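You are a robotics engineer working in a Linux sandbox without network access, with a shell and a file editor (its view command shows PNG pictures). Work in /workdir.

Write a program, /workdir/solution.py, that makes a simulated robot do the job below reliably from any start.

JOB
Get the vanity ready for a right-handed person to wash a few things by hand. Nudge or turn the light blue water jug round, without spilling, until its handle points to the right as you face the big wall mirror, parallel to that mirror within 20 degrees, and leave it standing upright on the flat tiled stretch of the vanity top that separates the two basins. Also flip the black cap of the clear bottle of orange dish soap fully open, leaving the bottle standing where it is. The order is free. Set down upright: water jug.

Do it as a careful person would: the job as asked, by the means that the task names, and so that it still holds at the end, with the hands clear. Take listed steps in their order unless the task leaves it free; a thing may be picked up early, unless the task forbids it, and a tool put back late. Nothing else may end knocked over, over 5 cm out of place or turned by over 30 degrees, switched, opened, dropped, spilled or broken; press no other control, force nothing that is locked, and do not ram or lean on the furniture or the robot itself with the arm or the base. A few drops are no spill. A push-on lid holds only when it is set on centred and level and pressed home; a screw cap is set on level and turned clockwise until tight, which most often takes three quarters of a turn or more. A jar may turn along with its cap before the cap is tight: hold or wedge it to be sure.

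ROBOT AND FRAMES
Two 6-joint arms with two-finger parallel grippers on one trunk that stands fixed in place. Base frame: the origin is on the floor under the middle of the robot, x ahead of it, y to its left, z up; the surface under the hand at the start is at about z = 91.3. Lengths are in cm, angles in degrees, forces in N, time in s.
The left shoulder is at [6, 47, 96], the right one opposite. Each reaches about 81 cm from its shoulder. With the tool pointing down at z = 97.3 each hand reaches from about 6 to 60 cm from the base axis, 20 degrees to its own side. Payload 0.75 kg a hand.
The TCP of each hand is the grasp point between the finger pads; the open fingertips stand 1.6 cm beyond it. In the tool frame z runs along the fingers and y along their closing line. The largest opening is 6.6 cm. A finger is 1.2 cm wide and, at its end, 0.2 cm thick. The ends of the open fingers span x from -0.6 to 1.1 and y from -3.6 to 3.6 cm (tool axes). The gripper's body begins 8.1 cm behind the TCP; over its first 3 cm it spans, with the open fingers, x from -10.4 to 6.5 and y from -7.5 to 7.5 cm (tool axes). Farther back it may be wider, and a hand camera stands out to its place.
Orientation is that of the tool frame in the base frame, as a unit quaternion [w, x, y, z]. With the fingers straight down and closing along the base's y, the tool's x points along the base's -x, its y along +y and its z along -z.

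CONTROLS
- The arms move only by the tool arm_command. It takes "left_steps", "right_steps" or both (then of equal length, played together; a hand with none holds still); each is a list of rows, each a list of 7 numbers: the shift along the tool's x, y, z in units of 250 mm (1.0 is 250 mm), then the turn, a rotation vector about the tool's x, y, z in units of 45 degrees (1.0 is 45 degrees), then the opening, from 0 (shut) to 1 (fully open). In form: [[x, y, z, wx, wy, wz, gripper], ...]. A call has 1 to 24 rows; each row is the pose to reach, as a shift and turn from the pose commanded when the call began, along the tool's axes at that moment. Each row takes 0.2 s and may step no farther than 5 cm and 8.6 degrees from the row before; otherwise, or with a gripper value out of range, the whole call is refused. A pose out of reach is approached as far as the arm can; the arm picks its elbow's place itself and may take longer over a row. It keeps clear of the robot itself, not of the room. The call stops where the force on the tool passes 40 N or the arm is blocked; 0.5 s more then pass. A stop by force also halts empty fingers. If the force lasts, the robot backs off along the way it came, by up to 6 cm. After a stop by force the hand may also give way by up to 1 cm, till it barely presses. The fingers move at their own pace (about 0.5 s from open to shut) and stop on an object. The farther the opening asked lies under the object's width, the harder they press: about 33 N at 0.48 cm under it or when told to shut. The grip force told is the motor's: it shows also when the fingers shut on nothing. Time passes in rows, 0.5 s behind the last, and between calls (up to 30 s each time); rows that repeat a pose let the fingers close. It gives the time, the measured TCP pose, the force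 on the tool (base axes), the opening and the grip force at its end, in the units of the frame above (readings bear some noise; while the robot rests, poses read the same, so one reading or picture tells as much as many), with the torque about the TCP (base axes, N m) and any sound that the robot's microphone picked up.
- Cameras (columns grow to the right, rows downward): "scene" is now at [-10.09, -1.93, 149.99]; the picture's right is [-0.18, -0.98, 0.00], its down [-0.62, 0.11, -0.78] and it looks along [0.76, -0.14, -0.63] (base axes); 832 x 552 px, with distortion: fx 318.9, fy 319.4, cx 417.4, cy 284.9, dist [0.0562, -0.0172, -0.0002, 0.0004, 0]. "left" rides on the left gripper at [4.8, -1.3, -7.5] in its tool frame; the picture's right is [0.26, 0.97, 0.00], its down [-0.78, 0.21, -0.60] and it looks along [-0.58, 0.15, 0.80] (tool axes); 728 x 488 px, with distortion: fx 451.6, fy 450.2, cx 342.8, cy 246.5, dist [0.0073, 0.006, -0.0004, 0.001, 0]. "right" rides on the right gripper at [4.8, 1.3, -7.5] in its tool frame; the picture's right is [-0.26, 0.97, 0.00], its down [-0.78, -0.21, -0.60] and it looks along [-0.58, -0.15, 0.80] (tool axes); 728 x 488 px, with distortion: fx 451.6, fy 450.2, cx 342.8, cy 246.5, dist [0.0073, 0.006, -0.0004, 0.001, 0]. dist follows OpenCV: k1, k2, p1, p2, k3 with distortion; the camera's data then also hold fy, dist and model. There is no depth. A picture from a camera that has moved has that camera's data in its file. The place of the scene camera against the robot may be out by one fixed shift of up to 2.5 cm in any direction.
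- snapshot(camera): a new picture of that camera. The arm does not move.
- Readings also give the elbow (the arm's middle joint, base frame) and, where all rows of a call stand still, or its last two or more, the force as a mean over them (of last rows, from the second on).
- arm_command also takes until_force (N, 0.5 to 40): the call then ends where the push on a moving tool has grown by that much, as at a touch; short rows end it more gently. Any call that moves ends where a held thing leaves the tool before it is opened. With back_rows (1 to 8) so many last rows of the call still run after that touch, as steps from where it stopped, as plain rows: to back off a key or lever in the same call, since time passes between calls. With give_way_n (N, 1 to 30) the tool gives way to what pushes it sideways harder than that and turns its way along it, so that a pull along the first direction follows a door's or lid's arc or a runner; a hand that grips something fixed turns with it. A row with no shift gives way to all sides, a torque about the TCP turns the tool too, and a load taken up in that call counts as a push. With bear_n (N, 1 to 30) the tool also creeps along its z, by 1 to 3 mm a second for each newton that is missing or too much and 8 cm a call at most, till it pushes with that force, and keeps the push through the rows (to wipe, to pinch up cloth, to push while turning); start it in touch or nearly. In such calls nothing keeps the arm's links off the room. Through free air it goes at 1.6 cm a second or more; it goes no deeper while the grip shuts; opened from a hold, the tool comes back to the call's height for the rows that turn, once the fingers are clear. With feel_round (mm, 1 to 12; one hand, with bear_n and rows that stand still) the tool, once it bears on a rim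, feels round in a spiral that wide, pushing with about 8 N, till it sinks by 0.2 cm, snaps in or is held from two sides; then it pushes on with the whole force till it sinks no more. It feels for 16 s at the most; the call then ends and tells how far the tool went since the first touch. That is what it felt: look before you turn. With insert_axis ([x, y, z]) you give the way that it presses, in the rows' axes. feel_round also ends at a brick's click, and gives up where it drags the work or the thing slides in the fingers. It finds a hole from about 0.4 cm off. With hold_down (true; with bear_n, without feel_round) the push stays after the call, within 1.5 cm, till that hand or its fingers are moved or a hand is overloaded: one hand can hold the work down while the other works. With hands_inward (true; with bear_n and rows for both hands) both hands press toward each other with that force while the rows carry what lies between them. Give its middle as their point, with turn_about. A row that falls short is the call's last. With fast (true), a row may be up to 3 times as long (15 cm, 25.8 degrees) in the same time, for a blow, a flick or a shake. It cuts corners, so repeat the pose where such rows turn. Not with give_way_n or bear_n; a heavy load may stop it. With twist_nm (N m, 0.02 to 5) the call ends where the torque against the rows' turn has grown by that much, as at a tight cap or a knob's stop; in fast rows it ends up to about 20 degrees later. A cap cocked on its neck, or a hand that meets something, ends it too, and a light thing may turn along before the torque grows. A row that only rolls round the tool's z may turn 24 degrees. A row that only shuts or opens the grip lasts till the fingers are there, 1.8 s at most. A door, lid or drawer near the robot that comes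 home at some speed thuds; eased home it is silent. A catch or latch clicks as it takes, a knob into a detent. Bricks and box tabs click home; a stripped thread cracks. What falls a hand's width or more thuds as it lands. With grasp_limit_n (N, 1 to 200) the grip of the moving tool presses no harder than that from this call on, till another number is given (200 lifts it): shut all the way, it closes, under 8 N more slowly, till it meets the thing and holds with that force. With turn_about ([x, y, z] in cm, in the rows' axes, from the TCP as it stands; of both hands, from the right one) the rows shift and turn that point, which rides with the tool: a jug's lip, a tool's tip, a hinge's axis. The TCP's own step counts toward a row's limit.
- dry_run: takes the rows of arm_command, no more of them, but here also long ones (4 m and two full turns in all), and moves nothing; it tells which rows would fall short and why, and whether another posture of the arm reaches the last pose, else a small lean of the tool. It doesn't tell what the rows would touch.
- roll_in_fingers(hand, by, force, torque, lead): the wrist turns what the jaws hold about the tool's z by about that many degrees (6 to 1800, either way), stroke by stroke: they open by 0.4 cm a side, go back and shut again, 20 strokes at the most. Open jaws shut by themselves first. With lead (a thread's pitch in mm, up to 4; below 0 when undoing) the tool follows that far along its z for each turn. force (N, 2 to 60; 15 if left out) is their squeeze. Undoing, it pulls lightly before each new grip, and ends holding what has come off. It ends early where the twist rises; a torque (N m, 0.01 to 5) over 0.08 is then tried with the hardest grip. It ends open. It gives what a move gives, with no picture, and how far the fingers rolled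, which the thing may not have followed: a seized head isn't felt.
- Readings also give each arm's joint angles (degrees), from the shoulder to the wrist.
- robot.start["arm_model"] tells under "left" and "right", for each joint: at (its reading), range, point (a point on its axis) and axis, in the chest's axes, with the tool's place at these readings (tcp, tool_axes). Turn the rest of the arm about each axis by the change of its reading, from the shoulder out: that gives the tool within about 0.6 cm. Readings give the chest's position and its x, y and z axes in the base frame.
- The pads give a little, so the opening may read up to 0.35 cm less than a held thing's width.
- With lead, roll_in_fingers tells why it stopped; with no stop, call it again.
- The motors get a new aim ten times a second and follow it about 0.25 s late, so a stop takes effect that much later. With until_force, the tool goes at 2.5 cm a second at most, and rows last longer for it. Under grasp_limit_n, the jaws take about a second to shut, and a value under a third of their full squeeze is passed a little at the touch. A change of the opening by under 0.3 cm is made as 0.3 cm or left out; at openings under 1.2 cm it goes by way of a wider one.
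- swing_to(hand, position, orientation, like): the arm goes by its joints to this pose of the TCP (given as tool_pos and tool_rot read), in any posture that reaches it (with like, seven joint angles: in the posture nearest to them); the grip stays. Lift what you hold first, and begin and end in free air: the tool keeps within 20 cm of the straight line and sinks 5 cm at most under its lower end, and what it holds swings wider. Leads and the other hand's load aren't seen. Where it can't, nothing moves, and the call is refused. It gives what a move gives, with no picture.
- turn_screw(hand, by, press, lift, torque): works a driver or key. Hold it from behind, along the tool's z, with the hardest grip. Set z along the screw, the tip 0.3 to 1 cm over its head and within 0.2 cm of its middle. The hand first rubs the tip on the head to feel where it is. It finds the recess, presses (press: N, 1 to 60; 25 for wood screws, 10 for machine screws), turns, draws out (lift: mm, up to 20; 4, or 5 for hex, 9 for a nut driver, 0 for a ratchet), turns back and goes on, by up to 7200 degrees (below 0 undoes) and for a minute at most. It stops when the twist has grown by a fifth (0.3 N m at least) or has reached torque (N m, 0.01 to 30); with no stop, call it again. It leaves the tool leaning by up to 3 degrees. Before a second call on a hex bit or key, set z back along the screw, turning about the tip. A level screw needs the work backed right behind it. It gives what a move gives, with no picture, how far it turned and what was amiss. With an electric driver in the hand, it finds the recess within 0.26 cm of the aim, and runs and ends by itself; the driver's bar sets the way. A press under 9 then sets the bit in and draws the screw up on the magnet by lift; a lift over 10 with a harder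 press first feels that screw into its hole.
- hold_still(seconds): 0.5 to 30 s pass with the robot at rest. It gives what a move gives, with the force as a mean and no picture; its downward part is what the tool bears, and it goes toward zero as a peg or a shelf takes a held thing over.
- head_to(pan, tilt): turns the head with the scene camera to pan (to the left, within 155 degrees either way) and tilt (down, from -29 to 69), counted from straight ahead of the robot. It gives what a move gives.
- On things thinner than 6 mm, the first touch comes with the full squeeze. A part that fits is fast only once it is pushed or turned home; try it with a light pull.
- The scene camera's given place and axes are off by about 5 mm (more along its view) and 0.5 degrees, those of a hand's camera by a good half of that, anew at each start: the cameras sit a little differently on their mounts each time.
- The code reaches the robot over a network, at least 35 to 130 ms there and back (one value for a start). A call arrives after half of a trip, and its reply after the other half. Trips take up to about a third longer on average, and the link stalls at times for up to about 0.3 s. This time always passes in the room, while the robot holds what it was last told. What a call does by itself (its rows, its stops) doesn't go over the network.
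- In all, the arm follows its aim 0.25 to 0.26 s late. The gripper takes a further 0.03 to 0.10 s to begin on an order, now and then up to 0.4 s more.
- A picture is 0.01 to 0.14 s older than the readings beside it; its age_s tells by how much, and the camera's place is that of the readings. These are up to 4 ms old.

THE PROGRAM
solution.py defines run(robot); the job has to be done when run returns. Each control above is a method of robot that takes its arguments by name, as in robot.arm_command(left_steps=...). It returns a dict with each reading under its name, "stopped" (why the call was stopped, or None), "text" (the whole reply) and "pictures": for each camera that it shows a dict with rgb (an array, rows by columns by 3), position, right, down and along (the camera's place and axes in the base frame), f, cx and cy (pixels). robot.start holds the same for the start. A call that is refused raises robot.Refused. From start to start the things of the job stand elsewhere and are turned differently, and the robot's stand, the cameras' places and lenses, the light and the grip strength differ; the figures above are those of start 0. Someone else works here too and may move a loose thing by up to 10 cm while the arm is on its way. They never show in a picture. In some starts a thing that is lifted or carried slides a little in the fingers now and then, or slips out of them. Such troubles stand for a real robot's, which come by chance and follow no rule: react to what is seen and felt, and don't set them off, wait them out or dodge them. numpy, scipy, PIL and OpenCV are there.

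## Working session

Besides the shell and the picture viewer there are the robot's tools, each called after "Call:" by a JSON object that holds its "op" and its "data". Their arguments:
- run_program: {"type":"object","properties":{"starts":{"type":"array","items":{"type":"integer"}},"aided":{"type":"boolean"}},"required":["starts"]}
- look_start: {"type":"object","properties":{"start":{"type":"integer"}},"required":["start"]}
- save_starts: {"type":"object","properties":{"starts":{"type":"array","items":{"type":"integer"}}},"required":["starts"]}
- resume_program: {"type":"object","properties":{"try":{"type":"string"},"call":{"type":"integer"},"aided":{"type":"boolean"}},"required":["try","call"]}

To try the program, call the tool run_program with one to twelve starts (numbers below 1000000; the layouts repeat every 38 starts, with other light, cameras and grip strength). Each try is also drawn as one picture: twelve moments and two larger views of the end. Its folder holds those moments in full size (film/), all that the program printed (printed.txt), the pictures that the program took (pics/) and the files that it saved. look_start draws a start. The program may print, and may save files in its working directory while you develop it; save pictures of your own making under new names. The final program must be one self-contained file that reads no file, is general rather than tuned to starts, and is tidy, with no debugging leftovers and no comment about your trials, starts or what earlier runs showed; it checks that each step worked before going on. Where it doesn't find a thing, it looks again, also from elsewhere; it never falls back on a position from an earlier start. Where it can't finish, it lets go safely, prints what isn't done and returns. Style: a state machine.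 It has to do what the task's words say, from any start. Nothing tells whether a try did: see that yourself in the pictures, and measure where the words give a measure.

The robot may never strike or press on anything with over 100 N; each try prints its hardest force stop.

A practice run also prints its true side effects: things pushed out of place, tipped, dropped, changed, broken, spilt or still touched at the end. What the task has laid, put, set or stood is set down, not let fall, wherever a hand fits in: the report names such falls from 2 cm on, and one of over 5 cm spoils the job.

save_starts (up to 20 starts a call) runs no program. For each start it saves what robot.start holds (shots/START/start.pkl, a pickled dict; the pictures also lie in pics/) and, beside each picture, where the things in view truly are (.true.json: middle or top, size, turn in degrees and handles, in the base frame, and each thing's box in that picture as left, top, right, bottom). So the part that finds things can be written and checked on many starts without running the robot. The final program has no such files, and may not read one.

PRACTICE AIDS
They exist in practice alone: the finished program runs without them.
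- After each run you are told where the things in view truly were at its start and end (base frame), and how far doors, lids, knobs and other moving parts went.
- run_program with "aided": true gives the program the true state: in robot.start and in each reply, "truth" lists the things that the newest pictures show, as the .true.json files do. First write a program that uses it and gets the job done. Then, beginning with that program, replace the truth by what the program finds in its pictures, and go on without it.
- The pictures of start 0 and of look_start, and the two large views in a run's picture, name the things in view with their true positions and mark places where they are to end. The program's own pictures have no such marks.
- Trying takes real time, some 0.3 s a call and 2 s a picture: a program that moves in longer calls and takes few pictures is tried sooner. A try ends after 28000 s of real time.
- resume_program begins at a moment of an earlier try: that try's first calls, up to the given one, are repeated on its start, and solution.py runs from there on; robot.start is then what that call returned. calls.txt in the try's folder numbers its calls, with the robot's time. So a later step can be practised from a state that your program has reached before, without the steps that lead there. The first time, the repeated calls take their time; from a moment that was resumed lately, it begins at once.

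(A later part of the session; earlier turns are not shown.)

```bash
cd /workdir; ls; ls src dev runs; wc -l src/*.py; cat src/a_geom.py src/b_view.py
```

```text
dev
pics
runs
shots
solution.py
src
start0
view
dev:
arm2.py
base.py
build.sh
e1.py
e2.py
e3.py
e4.py
e5.py
e6.py
e7.py
e8.py
fing_left_0.npy
fing_left_1.npy
fing_right_0.npy
fing_right_1.npy
j1.py
kin.py
sheet.py
sol.py
t1.py
t10.py
t11.py
t12.py
t2.py
t3.py
t4.py
t5.py
t6.py
t7.py
t8.py
t9.py
tv1.py
tv2.py
vis.py
zoom.py

runs:
003_start15
004_start0
005_start0
006_start1
007_start0
008_start0
009_start0
010_start0
011_start0
012_start0
013_start0
014_start0
015_start0

src:
a_geom.py
b_view.py
c2_hand.py
c_things.py
d2_moves.py
d_arm.py
e_job.py
  101 src/a_geom.py
  145 src/b_view.py
   64 src/c2_hand.py
  141 src/c_things.py
  100 src/d2_moves.py
  161 src/d_arm.py
  277 src/e_job.py
  989 total
"""Turn the water jug's handle to the right and flip the soap bottle's cap open.

The left hand takes the jug by its rim and turns it where it stands. The right
hand pinches the lid, levers it out of its catch against the cap's collar and
pushes it over with the fingertips. Every step is checked in pictures.

Lengths are in cm and angles in degrees; places are in the base frame.
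"""
import enum
import itertools
import math

import cv2
import numpy as np
from scipy import ndimage as ndi
from scipy.optimize import least_squares

UP = np.array([0.0, 0.0, 1.0])
COUNTER = 91.3

# The gripper, in the tool frame.
OPENING = 6.6
TIP_LOW = np.array([-0.25, 0.0, 1.6])    # fingertip corner away from the camera
TIP_HIGH = np.array([0.8, 0.0, 1.6])     # fingertip corner on the camera's side
WRIST = np.array([0.0, 0.0, -20.0])

# The jug, from the middle of its rim, with the handle along x.
JUG_HEIGHT, JUG_RIM, JUG_FOOT = 14.1, 5.4, 4.6
JUG_HANDLE = [(5.0, -2.0), (8.8, -2.8), (8.8, -9.2), (4.7, -10.6)]

# The cap, from the middle of its collar's top, with the hinge along x.
CAP_HEIGHT = 19.0
HINGE = np.array([1.25, 0.0, 0.1])
LID_AJAR, LID_OPEN = 22.0, 150.0
LID_ANGLES = (0, 30, 60, 90, 120, 150)

MAX_STRETCH = 59.3      # from the shoulder to the wrist
PRESS = 1.5             # how far under the collar the hand aims, to hold the bottle down
SKEWS = (0, 4, 8, 12, 16, -4, -8, -12, -16, 20, -20)
MAX_TRIES = 8


class Trouble(Exception):
    """A step did not go as it should."""


# ---------------------------------------------------------------- geometry

def unit(v):
    return np.asarray(v, float) / np.linalg.norm(v)


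def wrap(degrees):
    return (degrees + 180.0) % 360.0 - 180.0


def toward(heading):
    return np.array([math.cos(math.radians(heading)), math.sin(math.radians(heading)), 0.0])


def heading_of(v):
    return math.degrees(math.atan2(v[1], v[0]))


def rotation(vector):
    """The matrix of a rotation vector in degrees."""
    return cv2.Rodrigues(np.radians(np.asarray(vector, float)))[0]


def rotation_vector(matrix):
    return np.degrees(cv2.Rodrigues(matrix)[0].ravel())


def orthonormal(columns):
    u, _, v = np.linalg.svd(np.array(columns, float).T)
    return u @ v


def tool_frame(heading, lean, roll=0.0):
    """Fingers down, leaned toward the heading, then rolled about their own axis."""
    return (rotation(heading * UP) @ rotation([0, -lean, 0])
            @ np.diag([-1.0, 1.0, -1.0]) @ rotation(roll * UP))


def between(start, end, step, turn):
    """Poses from behind start up to end, at most step and turn apart."""
    shift, spin = end[0] - start[0], rotation_vector(start[1].T @ end[1])
    n = max(1, math.ceil(np.linalg.norm(shift) / step), math.ceil(np.linalg.norm(spin) / turn))
    return [(start[0] + shift * k / n, start[1] @ rotation(spin * k / n)) for k in range(1, n + 1)]


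def circle(radius, z, n=40):
    a = np.arange(n) * 2 * np.pi / n
    return np.c_[radius * np.cos(a), radius * np.sin(a), np.full(n, float(z))]


def grid(xs, ys, z):
    x, y = np.meshgrid(xs, ys, indexing='ij')
    return np.stack([x, y, np.full(x.shape, float(z))], -1)


# ---------------------------------------------------------------- pictures

class View:
    """A picture with its camera, as brightness and as blue-green tint."""

    def __init__(self, picture):
        self.position = np.array(picture['position'], float)
        self.axes = orthonormal([picture['right'], picture['down'], picture['along']])
        self.focal = np.array([picture['f'], picture.get('fy', picture['f'])])
        self.centre = np.array([picture['cx'], picture['cy']])
        self.dist = np.array(picture.get('dist', [0] * 5), float)
        rgb = picture['rgb'].astype('float32')
        self.light = ndi.gaussian_filter(np.log(rgb.mean(2) + 15), 0.8)
        self.tint = np.log(cv2.GaussianBlur(rgb, (0, 0), 1.2) + 20) @ np.float32([-1, 1.3, -0.3])
        self.usable = np.ones(self.light.shape, 'uint8')

    def project(self, points):
        local = (np.asarray(points, float) - self.position) @ self.axes
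        depth = np.maximum(local[..., 2], 0.1)
        x, y = local[..., 0] / depth, local[..., 1] / depth
        k1, k2, p1, p2, k3 = self.dist
        r2 = np.minimum(x * x + y * y, 3.0)
        k = 1 + r2 * (k1 + r2 * (k2 + r2 * k3))
        bent = [x * k + 2 * p1 * x * y + p2 * (r2 + 2 * x * x),
                y * k + 2 * p2 * x * y + p1 * (r2 + 2 * y * y)]
        return np.stack(bent, -1) * self.focal + self.centre

    def ray(self, pixel):
        flat = (np.asarray(pixel, float) - self.centre) / self.focal
        x, y = cv2.undistortPoints(flat.reshape(1, 1, 2), np.eye(3), self.dist).ravel()
        return self.axes @ [x, y, 1.0]

    def shows(self, pixels):
        return ndi.map_coordinates(self.usable, [pixels[..., 1], pixels[..., 0]], order=0) > 0

    def mask(self, parts, margin=0):
        """The pixels that these convex bodies cover."""
        return filled([self.project(part) for part in parts], self.light.shape, margin)


def filled(pixel_sets, shape, margin=0):
    mask = np.zeros(shape, 'uint8')
    for pixels in pixel_sets:
        cv2.fillConvexPoly(mask, cv2.convexHull(pixels.round().astype('int32')), 1)
    return cv2.dilate(mask, disc(margin))


def disc(radius):
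    return cv2.getStructuringElement(cv2.MORPH_ELLIPSE, (2 * radius + 1, 2 * radius + 1))


def sample(image, pixels):
    return ndi.map_coordinates(image, [pixels[..., 1], pixels[..., 0]], order=1, mode='nearest')


def contrast(view, image, places, inner, outer):
    """For each place, how much higher the image is at the outer points than at the inner."""
    means, seen = [], True
    for offsets in (outer, inner):
        pixels = view.project(places[..., None, :] + offsets)
        shown = view.shows(pixels)
        means.append((sample(image, pixels) * shown).sum(-1) / np.maximum(shown.sum(-1), 1))
        seen = seen & (shown.mean(-1) > 0.25)
    return (means[0] - means[1]) * seen


def best_of(score, places):
    index = np.unravel_index(score.argmax(), score.shape)
    return score[index], places[index]


def find_edges(image, pixels, normals, reach):
    """The steepest rise along each normal within reach: where it is and how high."""
    offsets = np.arange(-reach - 1, reach + 1.01, 0.25)
    values = sample(image, pixels[:, None] + offsets[:, None] * normals[:, None])
    rise, offsets = values[:, 8:] - values[:, :-8], offsets[4:-4]
    best = (rise * np.exp(-0.5 * (offsets / (1.5 * reach)) ** 2)).argmax(1)
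    return pixels + offsets[best, None] * normals, rise[np.arange(len(pixels)), best]


def outline(view, parts):
    """Points on the joint silhouette of convex bodies, as mixes of their corners, and normals."""
    corners = [view.project(part) for part in parts]
    hulls = [cv2.convexHull(c.astype('float32'), returnPoints=False).ravel() for c in corners]
    shapes = [c[h].astype('float32') for c, h in zip(corners, hulls)]
    firsts = np.cumsum([0] + [len(part) for part in parts])
    mixes, normals = [], []
    for k, (pixels, hull) in enumerate(zip(corners, hulls)):
        others = shapes[:k] + shapes[k + 1:]
        for i, j in zip(hull, np.roll(hull, -1)):
            side = pixels[j] - pixels[i]
            normal = np.array([side[1], -side[0]]) / max(np.linalg.norm(side), 1e-9)
            n = int(np.clip(np.linalg.norm(side) / 3, 1, 30))
            for t in (np.arange(n) + 0.5) / n:
                point = tuple(float(v) for v in pixels[i] + t * side)
                if all(cv2.pointPolygonTest(other, point, True) < -2 for other in others):
                    mix = np.zeros(firsts[-1])
                    mix[firsts[k] + i], mix[firsts[k] + j] = 1 - t, t
                    mixes.append(mix)
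                    normals.append(normal * np.sign(normal @ (pixels[i] - pixels.mean(0))))
    return np.array(mixes), np.array(normals)


def fit_outline(view, image, model, guess, spread, reaches, step, slack):
    """Fit a model's silhouette to edges where the image rises outward by about step.

    Gives the model's parameters and the share of its outline that lies on such edges.
    """
    guess = x = np.array(guess, float)
    for reach in reaches:
        parts = model(x)
        mixes, normals = outline(view, parts)
        pixels = view.project(mixes @ np.vstack(parts))
        edges, rise = find_edges(image, pixels, normals, reach)
        shown = view.shows(pixels) & view.shows(edges)
        weight = np.clip(rise / step - 0.3, 0, 1) * shown

        def misses(x):
            return ((view.project(mixes @ np.vstack(model(x))) - edges) * normals).sum(1)

        def residuals(x):
            miss, scale = weight * misses(x), max(slack / 2, reach / 5)
            return np.r_[np.sign(miss) * scale * np.sqrt(np.log1p((miss / scale) ** 2)),
                         (x - guess) / spread]

        x = least_squares(residuals, x, x_scale=spread, max_nfev=25).x
    on_edge = (np.abs(misses(x)) < slack) & (weight > 0.3)
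    return x, on_edge.sum() / max(shown.sum(), 0.35 * len(shown))


def bearing(view, image, body, centre, points):
    """The heading in which a part sticks out of a round body, and how plainly (up to 1)."""
    headings = np.arange(-180.0, 180.0, 2.0)
    pixels = view.project(np.array([points @ rotation(h * UP).T for h in headings]) + centre)
    covered = view.mask(body, 1)
    shown = view.shows(pixels) & (sample(covered.astype('float32'), pixels) < 0.5)
    if not shown.any() or not covered.any():
        return 0.0, 0.0
    values = sample(image, pixels)
    inside, outside = np.median(image[covered > 0]), np.median(values[shown])
    likeness = np.clip(2 * (values - outside) / (inside - outside + 1e-9) - 1, -1, 1)
    score = ndi.gaussian_filter1d((likeness * shown).mean(1), 1.0, mode='wrap')
    return headings[score.argmax()], score.max()
```

```bash
cd /workdir; cat src/c_things.py src/c2_hand.py
```

```text
# ---------------------------------------------------------------- the things in pictures

def jug_body(x):
    """The jug's body for its rim's middle and two angles of tilt."""
    body = np.vstack([circle(JUG_RIM, 0), circle(JUG_FOOT, -JUG_HEIGHT)])
    return [body @ rotation([x[3], x[4], 0]).T + x[:3]]


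def find_jug(view, near=None, reach=12.0):
    """The middle of the jug's rim, or None. Without near, all of the counter is searched."""
    if near is None:
        places = grid(np.arange(15, 80, 1.5), np.arange(-40, 60, 1.5), COUNTER + JUG_HEIGHT)
    else:
        places = near + grid(*[np.linspace(-reach, reach, 33)] * 2, 0)
    inner = np.vstack([circle(JUG_RIM - 0.7, 0, 24), circle(JUG_FOOT - 0.7, -10, 12)])
    outer = np.vstack([circle(JUG_RIM + 1.0, 0, 24), circle(JUG_FOOT + 2.5, -JUG_HEIGHT, 12)])
    bluish = np.maximum(view.tint, np.percentile(view.tint, 35))
    score, place = best_of(contrast(view, -bluish, places, inner, outer), places)
    if score < 0.025:
        return None
    per_cm = view.focal[0] / np.linalg.norm(place - view.position)
    reaches = [max(2, round(per_cm * cm)) for cm in (1.5, 0.8, 0.4, 0.2)]
    x, share = fit_outline(view, -bluish, jug_body, [*place, 0, 0], [5, 5, 0.5, 1, 1],
                           reaches, 0.04, max(1.5, 0.12 * per_cm))
    return x[:3] if share > 0.5 else None


def find_handle(view, rim):
    """The heading of the jug's handle, or None where it does not show."""
    bar = np.vstack([np.linspace(a, b, 8) for a, b in zip(JUG_HANDLE, JUG_HANDLE[1:])])
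    points = np.array([[r, side, z] for r, z in bar for side in (-0.4, 0, 0.4)])
    heading, plain = bearing(view, view.tint, jug_body([*rim, 0, 0]), rim, points)
    return heading if plain > 0.12 else None


def find_bottle(view):
    """The place of the cap of the upright bottle with orange soap, or None."""
    def upright(sideways, heights):
        return [across * s + UP * (h - CAP_HEIGHT) for s in sideways for h in heights]

    places = grid(np.arange(20, 85, 0.5), np.arange(-75, 25, 0.5), COUNTER + CAP_HEIGHT)
    across = toward(-100)
    orange = contrast(view, view.tint, places, upright((-1.5, 0, 1.5), (1, 2.5, 4, 6, 8, 10)),
                      upright((-6, 6), (1, 4, 8)) + upright((-2, 0, 2), (-5, -3.5, 15)))
    black = contrast(view, view.light, places, upright((-0.7, 0, 0.7), (18, 18.7, 19.4)),
                     upright((-3, 3), (17.5, 18.5, 19.5)) + upright((-1, 1), (15, 22)))
    score, place = best_of(np.clip(orange, 0, 0.4) * np.clip(black, 0, 1.2), places)
    return place if score > 0.04 else None


def cap_parts(x):
    """Collar, lid and tab for the cap's place, two angles of tilt, heading and lid angle."""
    collar = np.vstack([circle(1.45, -1.76), circle(1.45, -0.07), circle(1.38, 0)])
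    lid = np.vstack([circle(1.05, 0.05), circle(1.05, 0.64), circle(0.9, 0.79)])
    tab = np.array(list(itertools.product((-1.53, -0.8), (-0.41, 0.41), (0.44, 0.68))))
    swing = rotation([0, x[6], 0])
    frame = rotation([x[3], x[4], 0]) @ rotation(x[5] * UP)
    parts = [collar] + [(part - HINGE) @ swing.T + HINGE for part in (lid, tab)]
    return [part @ frame.T + x[:3] for part in parts]


def scan_cap(view, near, heading, lid, reach):
    """The place within reach of near where the picture is most like the dark cap."""
    light = np.where(view.usable, view.light, np.median(view.light[view.usable > 0]) - 0.3)
    light = light.astype('float32')
    rows, columns = np.indices(light.shape)
    distance = np.linalg.norm(near - view.position)
    middle = view.project(near)
    far = np.hypot(columns - middle[0], rows - middle[1]) > view.focal[0] * reach / distance
    best = (-1.0, near)
    for shift in np.linspace(-1, 1, 7) * min(reach, 0.3 * distance):
        place = near + shift * unit(near - view.position)
        shapes = [view.project(part) - middle for part in cap_parts([*place, 0, 0, heading, lid])]
        half = int(min(max(np.abs(shape).max() for shape in shapes), 250) * 1.2) + 6
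        body = filled([shape + half for shape in shapes], (2 * half + 1, 2 * half + 1))
        band = disc(max(2, round(0.25 * view.focal[0] / (distance + shift))))
        around, border = cv2.dilate(body, band) - body, body - cv2.erode(body, band)
        kernel = around / around.sum() - (border / border.sum() + body / body.sum()) / 2
        score = cv2.filter2D(light, -1, kernel.astype('float32'), borderType=cv2.BORDER_REPLICATE)
        score[far] = -1.0
        row, column = np.unravel_index(score.argmax(), score.shape)
        if score[row, column] > best[0]:
            depth = (place - view.position) @ view.axes[:, 2]
            best = (score[row, column], view.position + depth * view.ray((column, row)))
    return best


def find_cap(view, near, heading, lids, reach):
    """The cap's place and lid angle, or None; lids are the angles to start from."""
    scans = sorted(((*scan_cap(view, near, heading, lid, reach), lid) for lid in lids),
                   key=lambda scan: -scan[0])
    fits = [fit_outline(view, view.light, cap_parts, [*place, 0, 0, heading, lid],
                        [2, 2, 2, 3, 3, 4, 15], (12, 6, 3, 2), 0.25, 1.2)
            for _, place, lid in scans[:2]]
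    x, share = max(fits, key=lambda fit: fit[1])
    return (x[:3], x[6]) if share > 0.45 else None


def find_hinge(view, cap):
    """The heading from the tab to the hinge of a shut cap seen from above, or None."""
    tab = grid((-1.42, -1.46, -1.5), np.linspace(-0.4, 0.4, 9), 0.68).reshape(-1, 3)
    heading, plain = bearing(view, view.light, cap_parts([*cap, 0, 0, 0, 0])[:1], cap, tab)
    return heading if plain > 0.2 else None


class Counter:
    """The vanity top as a map, with the heading that faces the mirror."""

    CELL = 0.5

    def __init__(self, view):
        self.places = grid(np.arange(10, 90, self.CELL), np.arange(-50, 60, self.CELL), COUNTER)
        pixels = view.project(self.places)
        self.shown = view.shows(pixels)
        self.light, self.tint = sample(view.light, pixels), sample(view.tint, pixels)

    def facing(self):
        """The heading square to the long lines of the tiles, the front edge and the mirror."""
        slope = np.array(np.gradient(ndi.gaussian_filter(self.light, 1.0)))[:, self.shown]

        def sharpness(heading):
            ahead = toward(heading)
            line = (self.places[self.shown] @ ahead / self.CELL).round().astype(int)
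            return (np.bincount(line - line.min(), ahead[:2] @ slope) ** 2).sum()

        return max(np.arange(-44.0, 45.0), key=sharpness)

    def room(self, view, rim):
        """Shifts of the jug, and for each its distance from what is not flat tile."""
        light, tint = ndi.median_filter(self.light, 5), ndi.median_filter(self.tint, 5)
        tint = tint - np.median(tint[self.shown])
        shifts = (self.places - rim) * [1, 1, 0]
        body = view.mask(jug_body([*rim, 0, 0]), 2).astype('float32')
        jug = (sample(body, view.project(self.places)) > 0.5) | (tint > 0.05)
        shaded = ndi.binary_dilation(jug, disc(5)) | (np.linalg.norm(shifts, axis=-1) < 10)
        cloth = (tint < -0.05) | (light < np.median(light[self.shown]) - 0.7)
        uneven = ndi.gaussian_gradient_magnitude(light, 1.0) / self.CELL > 0.08
        taken = ndi.binary_opening((cloth & ~jug) | (uneven & ~shaded), np.ones((2, 2)))
        return shifts, ndi.distance_transform_edt(~taken & self.shown) * self.CELL


class HandCamera:
    """A hand's camera. Where it truly sits is told by where the fingertips show."""

    def __init__(self, picture, tool, width):
        view = View(picture)
        self.position = tool[1].T @ (view.position - tool[0])
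        self.axes = tool[1].T @ view.axes
        self.shift, self.certainty = np.zeros(3), 0.0
        self.view(picture, width)

    def view(self, picture, width):
        """The picture with the camera at its true place and the fingers masked."""
        view = View(picture)
        frame = view.axes @ self.axes.T
        place = view.position - frame @ self.position
        if self.certainty < 0.9 and width > OPENING - 0.2:
            self.calibrate(view, place, frame, width)
        view.position = view.position + frame @ self.shift
        fingers = [np.array([[x + dx * back, side * (width / 2 + y + dy * back), TIP_LOW[2] - back]
                             for back in (0, 6) for y, dy in ((0, 0.05), (0.2, 0.42))
                             for x, dx in ((TIP_LOW[0], -0.37), (TIP_HIGH[0], 0.22))])
                   for side in (-1, 1)]
        view.usable = 1 - view.mask([finger @ frame.T + place for finger in fingers], 6)
        return view

    def calibrate(self, view, place, frame, width):
        """Find the shift that lays the fingers' ends and lower edges on those in the picture."""
        points, normals = [], []
        for side in (-1, 1):
            low, high = (corner + [0, side * width / 2, 0] for corner in (TIP_LOW, TIP_HIGH))
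            for along, span, outward in (([-0.368, 0.104 * side, -1], (0.2, 3), [-1, 0, 0]),
                                         (high - low, (0.15, 0.8), [0, 0, 1])):
                line = (low + np.outer(np.linspace(*span, 16), along)) @ frame.T + place
                pixels, beside = view.project(line), view.project(line + 0.1 * frame @ outward)
                normal = unit((pixels[-1] - pixels[0])[::-1] * [1, -1])
                points.append(line)
                normals += [normal * np.sign(normal @ (beside[0] - pixels[0]))] * 16
        points, normals = np.vstack(points), np.array(normals)
        shifts = np.mgrid[-1:1.01:0.06, -1:1.01:0.06, -1:1.01:0.2].reshape(3, -1).T @ view.axes.T
        pixels = view.project(points - shifts[:, None])
        down, right = np.gradient(ndi.gaussian_filter(view.light, 2.0))
        rise = sample(right, pixels) * normals[:, 0] + sample(down, pixels) * normals[:, 1]
        shift = shifts[np.minimum(rise, 0.12).mean(1).argmax()]
        for reach in (5, 3, 2):
            edges, rise = find_edges(view.light, view.project(points - shift), normals, reach)

            def misses(shift):
                miss = ((view.project(points - shift) - edges) * normals).sum(1)
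                return np.clip(rise / 0.3, 0, 1) * miss

            shift = least_squares(misses, shift, loss='soft_l1', f_scale=0.5).x
        certainty = ((np.abs(misses(shift)) < 1.2) & (rise > 0.1)).mean()
        if certainty > max(self.certainty, 0.6):
            self.shift, self.certainty = frame.T @ shift, certainty

    def pose_at(self, position, frame):
        """The tool pose that puts the camera here."""
        return position - frame @ self.position, frame

    def pose_facing(self, target, distance, frame):
        """The tool pose from which the camera looks straight at the target."""
        return self.pose_at(target - distance * frame @ self.axes[:, 2], frame)
```

```bash
cd /workdir; cat src/d_arm.py src/d2_moves.py
```

```text
# ---------------------------------------------------------------- the arms

class Arm:
    """One arm. Its joints come to rest short of their aims, so motions lead them by that lag."""

    def __init__(self, robot, side):
        self.robot, self.side = robot, side
        model = robot.start['arm_model'][side]
        chest, origin = np.array(robot.start['chest axes']).T, robot.start['chest position']
        self.moving = [i for i, axis in enumerate(model['axis']) if np.linalg.norm(axis) > 0.5]
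        self.home = np.array(model['at'], float)[self.moving]
        self.limits = np.array(model['range'], float)[self.moving].T
        self.pivots = np.array(model['point'])[self.moving] @ chest.T + origin
        self.axes = [unit(chest @ model['axis'][i]) for i in self.moving]
        self.home_pose = chest @ model['tcp'] + origin, chest @ orthonormal(model['tool_axes'])
        self.shoulder = self.pivots[1]
        self.lag = {1: np.array([-0.1, -0.3, -0.45, -0.3, -0.1, -0.1]),
                    -1: np.array([0.1, 1.8, 0.65, 0.1, 0.5, 0.1])}
        self.opening = OPENING
        self.note(robot.start)
        self.aim = self.pose()
        self.camera = HandCamera(robot.start['pictures'][side], self.home_pose, self.width)

    def note(self, reply):
        self.joints = np.array(reply[self.side + '_joint angles'], float)[self.moving]
        self.width = reply[self.side + '_grip_width']

    def forward(self, joints):
        """The tool's pose at these joint angles, and how it changes with them."""
        frame, shift, axes, pivots = np.eye(3), np.zeros(3), [], []
        for axis, pivot, change in zip(self.axes, self.pivots, joints - self.home):
            axes.append(frame @ axis)
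            pivots.append(frame @ pivot + shift)
            frame = frame @ rotation(axis * change)
            shift = pivots[-1] - frame @ pivot
        place = frame @ self.home_pose[0] + shift
        jacobian = np.vstack([np.radians(np.cross(axes, place - pivots)).T, np.transpose(axes)])
        return (place, frame @ self.home_pose[1]), jacobian

    def pose(self, joints=None):
        return self.forward(self.joints if joints is None else joints)[0]

    def inverse(self, pose, joints):
        """The joint angles near these that come closest to the pose, and whether they reach it."""
        weight = np.array([1, 1, 1, 0.3, 0.3, 0.3])
        for _ in range(40):
            (place, frame), jacobian = self.forward(joints)
            error = np.r_[pose[0] - place, rotation_vector(pose[1] @ frame.T)] * weight
            if np.linalg.norm(error) < 0.005:
                return joints, True
            jacobian = jacobian * weight[:, None]
            step = jacobian.T @ np.linalg.solve(jacobian @ jacobian.T + 1e-4 * np.eye(6), error)
            joints = np.clip(joints + step * min(1, 15 / np.abs(step).max()), *self.limits)
        return joints, False

    def stretch(self, pose):
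        """How far the wrist is from the shoulder."""
        return np.linalg.norm(pose[0] + pose[1] @ WRIST - self.shoulder)

    def eased(self, pose):
        """The pose, leaned outward about the TCP as far as it takes to be within reach."""
        across = np.cross(toward(heading_of(pose[0] - self.shoulder)), UP)
        for lean in range(0, 60, 3):
            leaned = pose[0], rotation(across * lean) @ pose[1]
            if self.stretch(leaned) < MAX_STRETCH - 1:
                break
        return leaned

    def posture(self, poses):
        """Joint angles for the first pose from which all of them can be passed, or None."""
        if max(self.stretch(pose) for pose in poses) > MAX_STRETCH:
            return None
        waist = heading_of(poses[0][0] - self.shoulder)
        for roll in sorted((-140, 0, 140), key=lambda roll: abs(roll - self.joints[5])):
            path = [np.array([waist, 0.0, 90.0, 0.0, 50.0, roll])]
            for pose in poses:
                joints, reached = self.inverse(pose, path[-1])
                margin = np.minimum(joints - self.limits[0], self.limits[1] - joints).min()
                if not reached or margin < 5 or joints[4] < 14:
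                    break
                path.append(joints)
            else:
                return path[1]
        return None

    def command(self, poses):
        """Send the tool through these poses, one row each. Trouble if the robot stops."""
        for first in range(0, len(poses), 24):
            place, frame = self.aim
            part = poses[first:first + 24]
            rows = [[*(frame.T @ (p - place) / 25), *(rotation_vector(frame.T @ f) / 45),
                     self.opening / OPENING] for p, f in part]
            reply = self.robot.arm_command(**{self.side + '_steps': np.array(rows).tolist()})
            self.note(reply)
            self.aim = self.pose() if reply['stopped'] else part[-1]
            if reply['stopped']:
                raise Trouble('the %s arm stopped: %s' % (self.side, reply['stopped']))

    def follow(self, poses, free=False):
        """Bring the tool itself through these poses. In free air the lag is measured anew."""
        start = wanted = self.joints
        passed, way = start.copy(), np.zeros(6, int)
        aims = self.inverse(self.aim, start)[0].copy()
        rows = [self.aim]
        for pose in poses:
            wanted = self.inverse(pose, wanted)[0]
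            for j, change in enumerate(wanted - passed):
                if abs(change) > 0.08 or change * way[j] > 0:
                    way[j], passed[j] = np.sign(change), wanted[j]
                    aims[j] = wanted[j] - self.lag[way[j]][j]
            rows += between(rows[-1], self.pose(aims), 4.8, 8.3)
        self.command(rows[1:] + rows[-1:])
        for j in np.flatnonzero(way) if free else ():
            miss = self.joints[j] - aims[j] - self.lag[way[j]][j]
            if (self.joints[j] - start[j]) * way[j] > 0.15 or miss * way[j] < 0:
                self.lag[way[j]][j] += 0.5 * np.clip(miss, -1, 1)

    def glide(self, pose, step=2.0, free=True):
        """Move in a straight line."""
        self.follow(between(self.pose(), pose, step, 5.0), free)

    def travel(self, joints):
        """Move by the joints, through free air."""
        start = self.joints
        distance = np.linalg.norm(self.pose(joints)[0] - self.pose()[0])
        n = max(2, math.ceil(np.abs(joints - start).max() / 6.5), math.ceil(distance / 3))
        self.follow([self.pose(start + (joints - start) * k / n) for k in range(1, n + 1)])

    def reach(self, poses):
        """Travel to the first of these poses that the arm can take."""
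        for pose in poses:
            joints = self.posture([pose])
            if joints is not None:
                return self.travel(joints)
        raise Trouble('the %s arm cannot reach that far' % self.side)

    def place(self, corner, target, frame, tolerance):
        """Bring a point of the tool to the target, in as many small moves as it takes."""
        for _ in range(6):
            place, now = self.pose()
            askew = np.linalg.norm(rotation_vector(now.T @ frame))
            if np.abs(place + now @ corner - target).max() < tolerance and askew < 3:
                return
            wanted = frame if askew > 1.5 else now
            self.glide((target - wanted @ corner, wanted), step=0.7)

    def grip(self, opening):
        """Set the fingers and give the width at which they come to rest."""
        self.opening = opening
        self.command([self.aim] * 5)
        return self.width

    def lift(self, height):
        place, frame = self.pose()
        self.follow([self.eased((place + UP * height * k / 6, frame)) for k in range(1, 7)])

    def look(self):
        picture = self.robot.snapshot(camera=self.side)['pictures'][self.side]
        return self.camera.view(picture, self.width)


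# ---------------------------------------------------------------- the motions

class Stroke:
    """A slide and then a turn of the jug, held by its wall at the heading `hold` from its axis."""

    PAD = np.array([0.2, 0.0, -1.2])     # the point of the tool that comes just under the rim

    def __init__(self, hold, side, lean, slide, turn):
        self.hold, self.side, self.lean, self.slide, self.turn = hold, side, lean, slide, turn

    def pose(self, rim, hold):
        frame = tool_frame(hold + self.side, self.lean)
        return rim + (JUG_RIM - 0.25) * toward(hold) - 0.3 * UP - frame @ self.PAD, frame

    def approach(self, arm, rim):
        return [arm.eased(self.pose(rim + height * UP, self.hold)) for height in range(7, 0, -1)
                ] + [self.pose(rim, self.hold)]

    def poses(self, rim, step=0.6, turn=4.5):
        slides = np.linspace(0, 1, 2 + int(np.linalg.norm(self.slide) / step))
        turns = np.linspace(0, self.turn, 2 + int(abs(self.turn) / turn))
        return ([self.pose(rim + k * self.slide, self.hold) for k in slides]
                + [self.pose(rim + self.slide, self.hold + angle) for angle in turns])

    def posture(self, arm, rim):
        poses = self.poses(rim, 5, 20)
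        if max(arm.stretch(pose) for pose in poses) > MAX_STRETCH - 1:
            return None
        return arm.posture(self.approach(arm, rim)[:1] + poses)


class Lever:
    """The fingers lie across the collar, tips past its far edge, and rock over that edge."""

    def __init__(self, hinge, skew, lean, stroke):
        self.back, self.ahead, self.stroke = toward(hinge), toward(hinge + skew), stroke
        self.frame = tool_frame(hinge + skew, lean, 180)
        self.start = None

    def corner(self, cap, height):
        return cap + 1.3 * self.ahead + height * UP

    def pose(self, cap, height):
        return self.corner(cap, height) - self.frame @ TIP_LOW, self.frame

    def poses(self, cap, start, turn=2):
        place, frame = start
        edge = cap + self.back
        rocks = [rotation(np.cross(UP, self.back) * angle)
                 for angle in np.linspace(0, self.stroke, 1 + self.stroke // turn)]
        return [(edge + rock @ (place - edge), rock @ frame) for rock in rocks]

    def posture(self, arm, cap):
        above = self.pose(cap - 3 * self.ahead, 4)
        return arm.posture([above] + self.poses(cap, self.pose(cap, 0), 8))


class Push:
    """The shut fingertips go in under the raised lid and round its hinge, a little past its stop."""

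    def __init__(self, hinge, skew, lean):
        self.back = toward(hinge)
        self.frame = tool_frame(hinge + skew, lean, 180)

    def front(self, cap):
        return cap - 2.6 * self.back + 1.1 * UP

    def poses(self, cap, turn=7):
        hinge = cap + HINGE[0] * self.back + HINGE[2] * UP
        poses = []
        for angle in np.linspace(30, LID_OPEN + 8, 128 // turn):
            point = hinge + 2.0 * rotation(np.cross(UP, self.back) * angle) @ -self.back
            corner = TIP_HIGH + (TIP_LOW - TIP_HIGH) * np.clip((angle - 90) / 60, 0, 1)
            poses.append((point - self.frame @ corner, self.frame))
        start = self.front(cap) - self.frame @ TIP_HIGH, self.frame
        return between(start, poses[0], 0.4, 5) + poses[1:]

    def posture(self, arm, cap):
        above = cap - 2 * self.back + 4 * UP, self.frame
        return arm.posture([above] + self.poses(cap, 40))


def plan_lever(arm, cap, hinge):
    for stroke, lean in ((34, 64), (32, 66), (28, 66), (22, 68), (16, 68)):
        for skew in SKEWS:
            lever = Lever(hinge, skew, lean, stroke)
            if lever.posture(arm, cap) is not None:
                return lever
    raise Trouble('the lid is out of reach')


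def plan_push(arm, cap, hinge):
    for lean in (48, 54, 60, 66):
        for skew in SKEWS:
            push = Push(hinge, skew, lean)
            if push.posture(arm, cap) is not None:
                return push
    raise Trouble('the lid is out of reach')
```

```bash
cd /workdir; cat src/e_job.py
```

```text
# ---------------------------------------------------------------- the job

class State(enum.Enum):
    FIND_JUG = enum.auto()
    INSPECT_JUG = enum.auto()
    GRIP_JUG = enum.auto()
    TURN_JUG = enum.auto()
    FIND_BOTTLE = enum.auto()
    INSPECT_CAP = enum.auto()
    GRIP_LID = enum.auto()
    LEVER_LID = enum.auto()
    PUSH_LID = enum.auto()
    CHECK_LID = enum.auto()
    CHOOSE = enum.auto()
    REVIEW = enum.auto()
    END = enum.auto()


class Part:
    """One of the job's two parts, with the arm that does it."""

    def __init__(self, name, arm, first):
        self.name, self.arm, self.first = name, arm, first
        self.done, self.tries = False, 0

    def count_try(self):
        self.tries += 1
        if self.tries > MAX_TRIES:
            raise Trouble('too many tries')


class Job:
    """The state machine: each state is the method of its name and gives the next state."""

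    def __init__(self, robot):
        self.robot = robot
        self.left, self.right = Arm(robot, 'left'), Arm(robot, 'right')
        self.parts = [Part('turning the jug', self.left, State.FIND_JUG),
                      Part('opening the cap', self.right, State.FIND_BOTTLE)]
        self.part = None
        self.goal = None        # the heading that the handle is to have
        self.rim = self.handle = self.stroke = None
        self.cap = self.hinge = self.lid = self.lever = None

    def run(self):
        state = State.CHOOSE
        while state is not State.END:
            try:
                state = getattr(self, state.name.lower())()
            except (Trouble, self.robot.Refused) as trouble:
                print('%s: %s' % (state.name, trouble))
                self.let_go()
                state = State.END if state is State.REVIEW else State.CHOOSE
        for part in self.parts:
            print('%s: %s' % ('Done' if part.done else 'NOT done', part.name))

    def choose(self):
        """Take up a part that is still open."""
        for part in self.parts:
            if not part.done and part.tries < MAX_TRIES:
                self.part = part
                return part.first
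        return State.REVIEW

    def finish(self):
        self.part.done = True
        self.part.arm.travel(self.part.arm.home)
        return State.CHOOSE

    def let_go(self):
        """Open the working hand, raise it clear and take it home."""
        arm = self.part.arm
        for step in (lambda: arm.grip(OPENING), lambda: arm.lift(8), lambda: arm.travel(arm.home)):
            try:
                step()
            except (Trouble, self.robot.Refused) as trouble:
                print('Letting go: %s' % trouble)

    def search(self, find, name):
        """Look for a thing with the scene camera, turning the head while it is not found."""
        for head in (None, (0, 42), (25, 45), (-25, 40), (0, 55)):
            if head:
                self.robot.head_to(pan=head[0], tilt=head[1])
            view = View(self.robot.snapshot(camera='scene')['pictures']['scene'])
            place = find(view)
            if place is not None:
                return view, place
        raise Trouble('%s is not in sight' % name)

    def review(self):
        """With both hands away, see that what was done still holds."""
        jug, cap = self.parts
        if jug.done:
            jug.done = False
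            view, rim = self.search(find_jug, 'the jug')
            handle = find_handle(view, rim)
            jug.done = handle is not None and abs(wrap(handle - self.goal)) < 16
            if not jug.done:
                return State.CHOOSE
        if cap.done:
            cap.done = False
            self.search(find_bottle, 'the upright bottle')
            cap.done = True
        return State.END

    # The jug.

    def find_jug(self):
        """Find the jug and the mirror, and hold the left camera over the jug."""
        self.part.count_try()
        view, self.rim = self.search(find_jug, 'the jug')
        if self.goal is None:
            self.goal = Counter(view).facing() - 90
        self.hover()
        return State.INSPECT_JUG

    def hover(self):
        outward = heading_of(self.rim - self.left.shoulder)
        side = 1 if self.left.joints[5] > 0 else -1
        self.left.reach(
            self.left.camera.pose_facing(self.rim, 26, tool_frame(outward + swerve, lean, 180))
            for lean in (40, 48, 56, 64) for swerve in (25 * side, -25 * side))

    def inspect_jug(self):
        """Measure the handle's heading and the room round the jug; plan what is left to do."""
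        view = self.left.look()
        self.rim = find_jug(view, self.rim, 8)
        if self.rim is None:
            raise Trouble('the jug is not under the hand')
        self.handle = find_handle(view, self.rim)
        if self.handle is None:
            raise Trouble('the handle does not show')
        scene, rim = self.search(find_jug, 'the jug')
        if np.linalg.norm((rim - self.rim)[:2]) > 6:
            raise Trouble('the jug has moved')
        counter, turn = Counter(scene), wrap(self.goal - self.handle)
        shifts, room = counter.room(scene, rim)
        here = room.flat[np.linalg.norm(shifts, axis=-1).argmin()]
        print('The handle is %.0f degrees off, with %.0f cm of room round the jug' % (turn, here))
        if abs(turn) < 9 and (here > 6.5 or self.part.tries > 3):
            return self.finish()
        self.stroke = self.plan_stroke(turn, shifts, room)
        return State.GRIP_JUG

    def plan_stroke(self, turn, shifts, room):
        """Choose a slide to a roomy place, the shortest that lets the arm make the turn."""
        distance = np.linalg.norm((self.rim + shifts - self.left.shoulder)[..., :2], axis=-1)
        cost = np.linalg.norm(shifts, axis=-1) + 2.5 * np.maximum(0, 11 - room) + 99 * (room < 6)
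        for limit, share, steepest in ((54, 1, 24), (49, 1, 36), (49, 0.5, 36), (49, 0, 48)):
            _, slide = best_of(-cost - 2.0 * np.maximum(0, distance - limit), shifts)
            for lean in sorted(range(-steepest, steepest + 1, 12), key=abs):
                for hold in (90, -90, 70, -70, 110, -110, 50, -50, 130, -130):
                    for side in (90, -90):
                        stroke = Stroke(self.handle + hold, side, lean, slide, turn * share)
                        if stroke.posture(self.left, self.rim) is not None:
                            return stroke
        raise Trouble('the jug is out of reach')

    def grip_jug(self):
        """Take the jug's wall from above, with one finger inside and one outside."""
        arm, stroke = self.left, self.stroke
        arm.travel(stroke.posture(arm, self.rim))
        rim = find_jug(arm.look(), self.rim, 4)
        if rim is None or np.linalg.norm(rim - self.rim) > 3.5:
            raise Trouble('the jug is not where it was')
        self.rim = rim
        arm.follow(stroke.approach(arm, rim), free=True)
        if not 0.05 < arm.grip(0) < 1.5:
            raise Trouble('the fingers did not close on the jug')
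        return State.TURN_JUG

    def turn_jug(self):
        """Slide and turn the jug, pressing down a little so that it stays flat on the tiles."""
        self.part.count_try()
        self.left.follow(self.stroke.poses(self.rim - 0.8 * UP))
        self.left.grip(OPENING)
        self.left.lift(8)
        self.rim = self.rim + self.stroke.slide
        self.hover()
        return State.INSPECT_JUG

    # The cap.

    def find_bottle(self):
        """Find the bottle, then its cap from nearby, then the way in which the lid swings."""
        self.part.count_try()
        arm = self.right
        _, self.cap = self.search(find_bottle, 'the bottle')
        outward = heading_of(self.cap - arm.shoulder)
        swerve = (15, 25, 10)[self.part.tries % 3]
        arm.reach(arm.camera.pose_facing(self.cap, 18, tool_frame(outward + swerve, lean, 180))
                  for lean in (58, 66, 74))
        known = self.hinge is not None
        self.see_cap(LID_ANGLES if known else (0,), 7, self.hinge if known else outward)
        if not known:
            arm.reach(arm.camera.pose_at(self.cap + 13.5 * UP + beyond * toward(outward),
                                         tool_frame(outward + swerve, lean, 180))
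                      for beyond in (1.5, 0.5, -0.5, -2) for lean in (42, 48, 54, 58))
            self.hinge = find_hinge(self.see_cap((0,), 3.5, outward), self.cap)
            if self.hinge is None:
                raise Trouble("the lid's tab does not show")
        return State.GRIP_LID if self.lid < LID_AJAR else State.INSPECT_CAP

    def see_cap(self, lids, reach, heading=None):
        """Measure the cap's place and the lid's angle with the right camera."""
        view = self.right.look()
        seen = find_cap(view, self.cap, self.hinge if heading is None else heading, lids, reach)
        if seen is None:
            raise Trouble('the cap is not where it was')
        self.cap, self.lid = seen
        return view

    def grip_lid(self):
        """Rest the fingers on the collar on both sides of the lid, and pinch the lid."""
        arm = self.right
        self.lever = lever = plan_lever(arm, self.cap, self.hinge)
        arm.travel(lever.posture(arm, self.cap))
        for height, reach, tolerance in ((1.3, 3.5, 0.3), (0.35, 1.5, 0.12)):
            self.see_cap((self.lid,), reach)
            arm.place(TIP_LOW, lever.corner(self.cap, height), lever.frame, tolerance)
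        arm.grip(2.35)
        place, frame = arm.pose()
        arm.glide((place - (0.3 + PRESS) * UP, frame), step=0.3, free=False)
        if not 1.7 < arm.grip(0) < 2.3:
            raise Trouble('the fingers did not close on the lid')
        lever.start = np.r_[place[:2], arm.pose()[0][2]], frame
        return State.LEVER_LID

    def lever_lid(self):
        """Rock the hand over the collar's far edge, which draws the lid out of its catch."""
        self.part.count_try()
        arm = self.right
        arm.follow([(place - PRESS * UP, frame)
                    for place, frame in self.lever.poses(self.cap, self.lever.start)])
        place, frame = arm.pose()
        arm.glide((place + 0.1 * UP, frame), free=False)
        arm.grip(OPENING)
        return State.INSPECT_CAP

    def inspect_cap(self):
        """See from the front how far the lid has come."""
        arm = self.right
        self.push = plan_push(arm, self.cap, self.hinge)
        arm.travel(self.push.posture(arm, self.cap))
        self.see_cap(LID_ANGLES, 3)
        print('The lid stands at %.0f degrees' % self.lid)
        return State.GRIP_LID if self.lid < LID_AJAR else State.PUSH_LID

    def push_lid(self):
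        """Slip the shut fingertips under the lid and sweep it round to its stop."""
        arm, push = self.right, self.push
        front = push.front(self.cap)
        arm.place(TIP_HIGH, front, push.frame, 0.5)
        arm.grip(0)
        arm.place(TIP_HIGH, front, push.frame, 0.15)
        arm.follow(push.poses(self.cap))
        place, frame = arm.pose()
        arm.glide((place + 3 * UP - 3 * toward(self.hinge), frame), step=1)
        arm.grip(OPENING)
        return State.CHECK_LID

    def check_lid(self):
        """Measure the lid's angle from the side."""
        arm = self.right
        middle = self.cap + 1.3 * toward(self.hinge)
        arm.reach(arm.camera.pose_facing(middle, 15, tool_frame(self.hinge + swerve, lean, 180))
                  for swerve in (65, 55, 45, -55, 35, -45, -35) for lean in (80, 70))
        self.see_cap(LID_ANGLES, 3.5)
        print('The lid stands at %.0f degrees' % self.lid)
        if self.lid > LID_OPEN - 8:
            return self.finish()
        self.part.count_try()
        return State.INSPECT_CAP


def run(robot):
    Job(robot).run()
```

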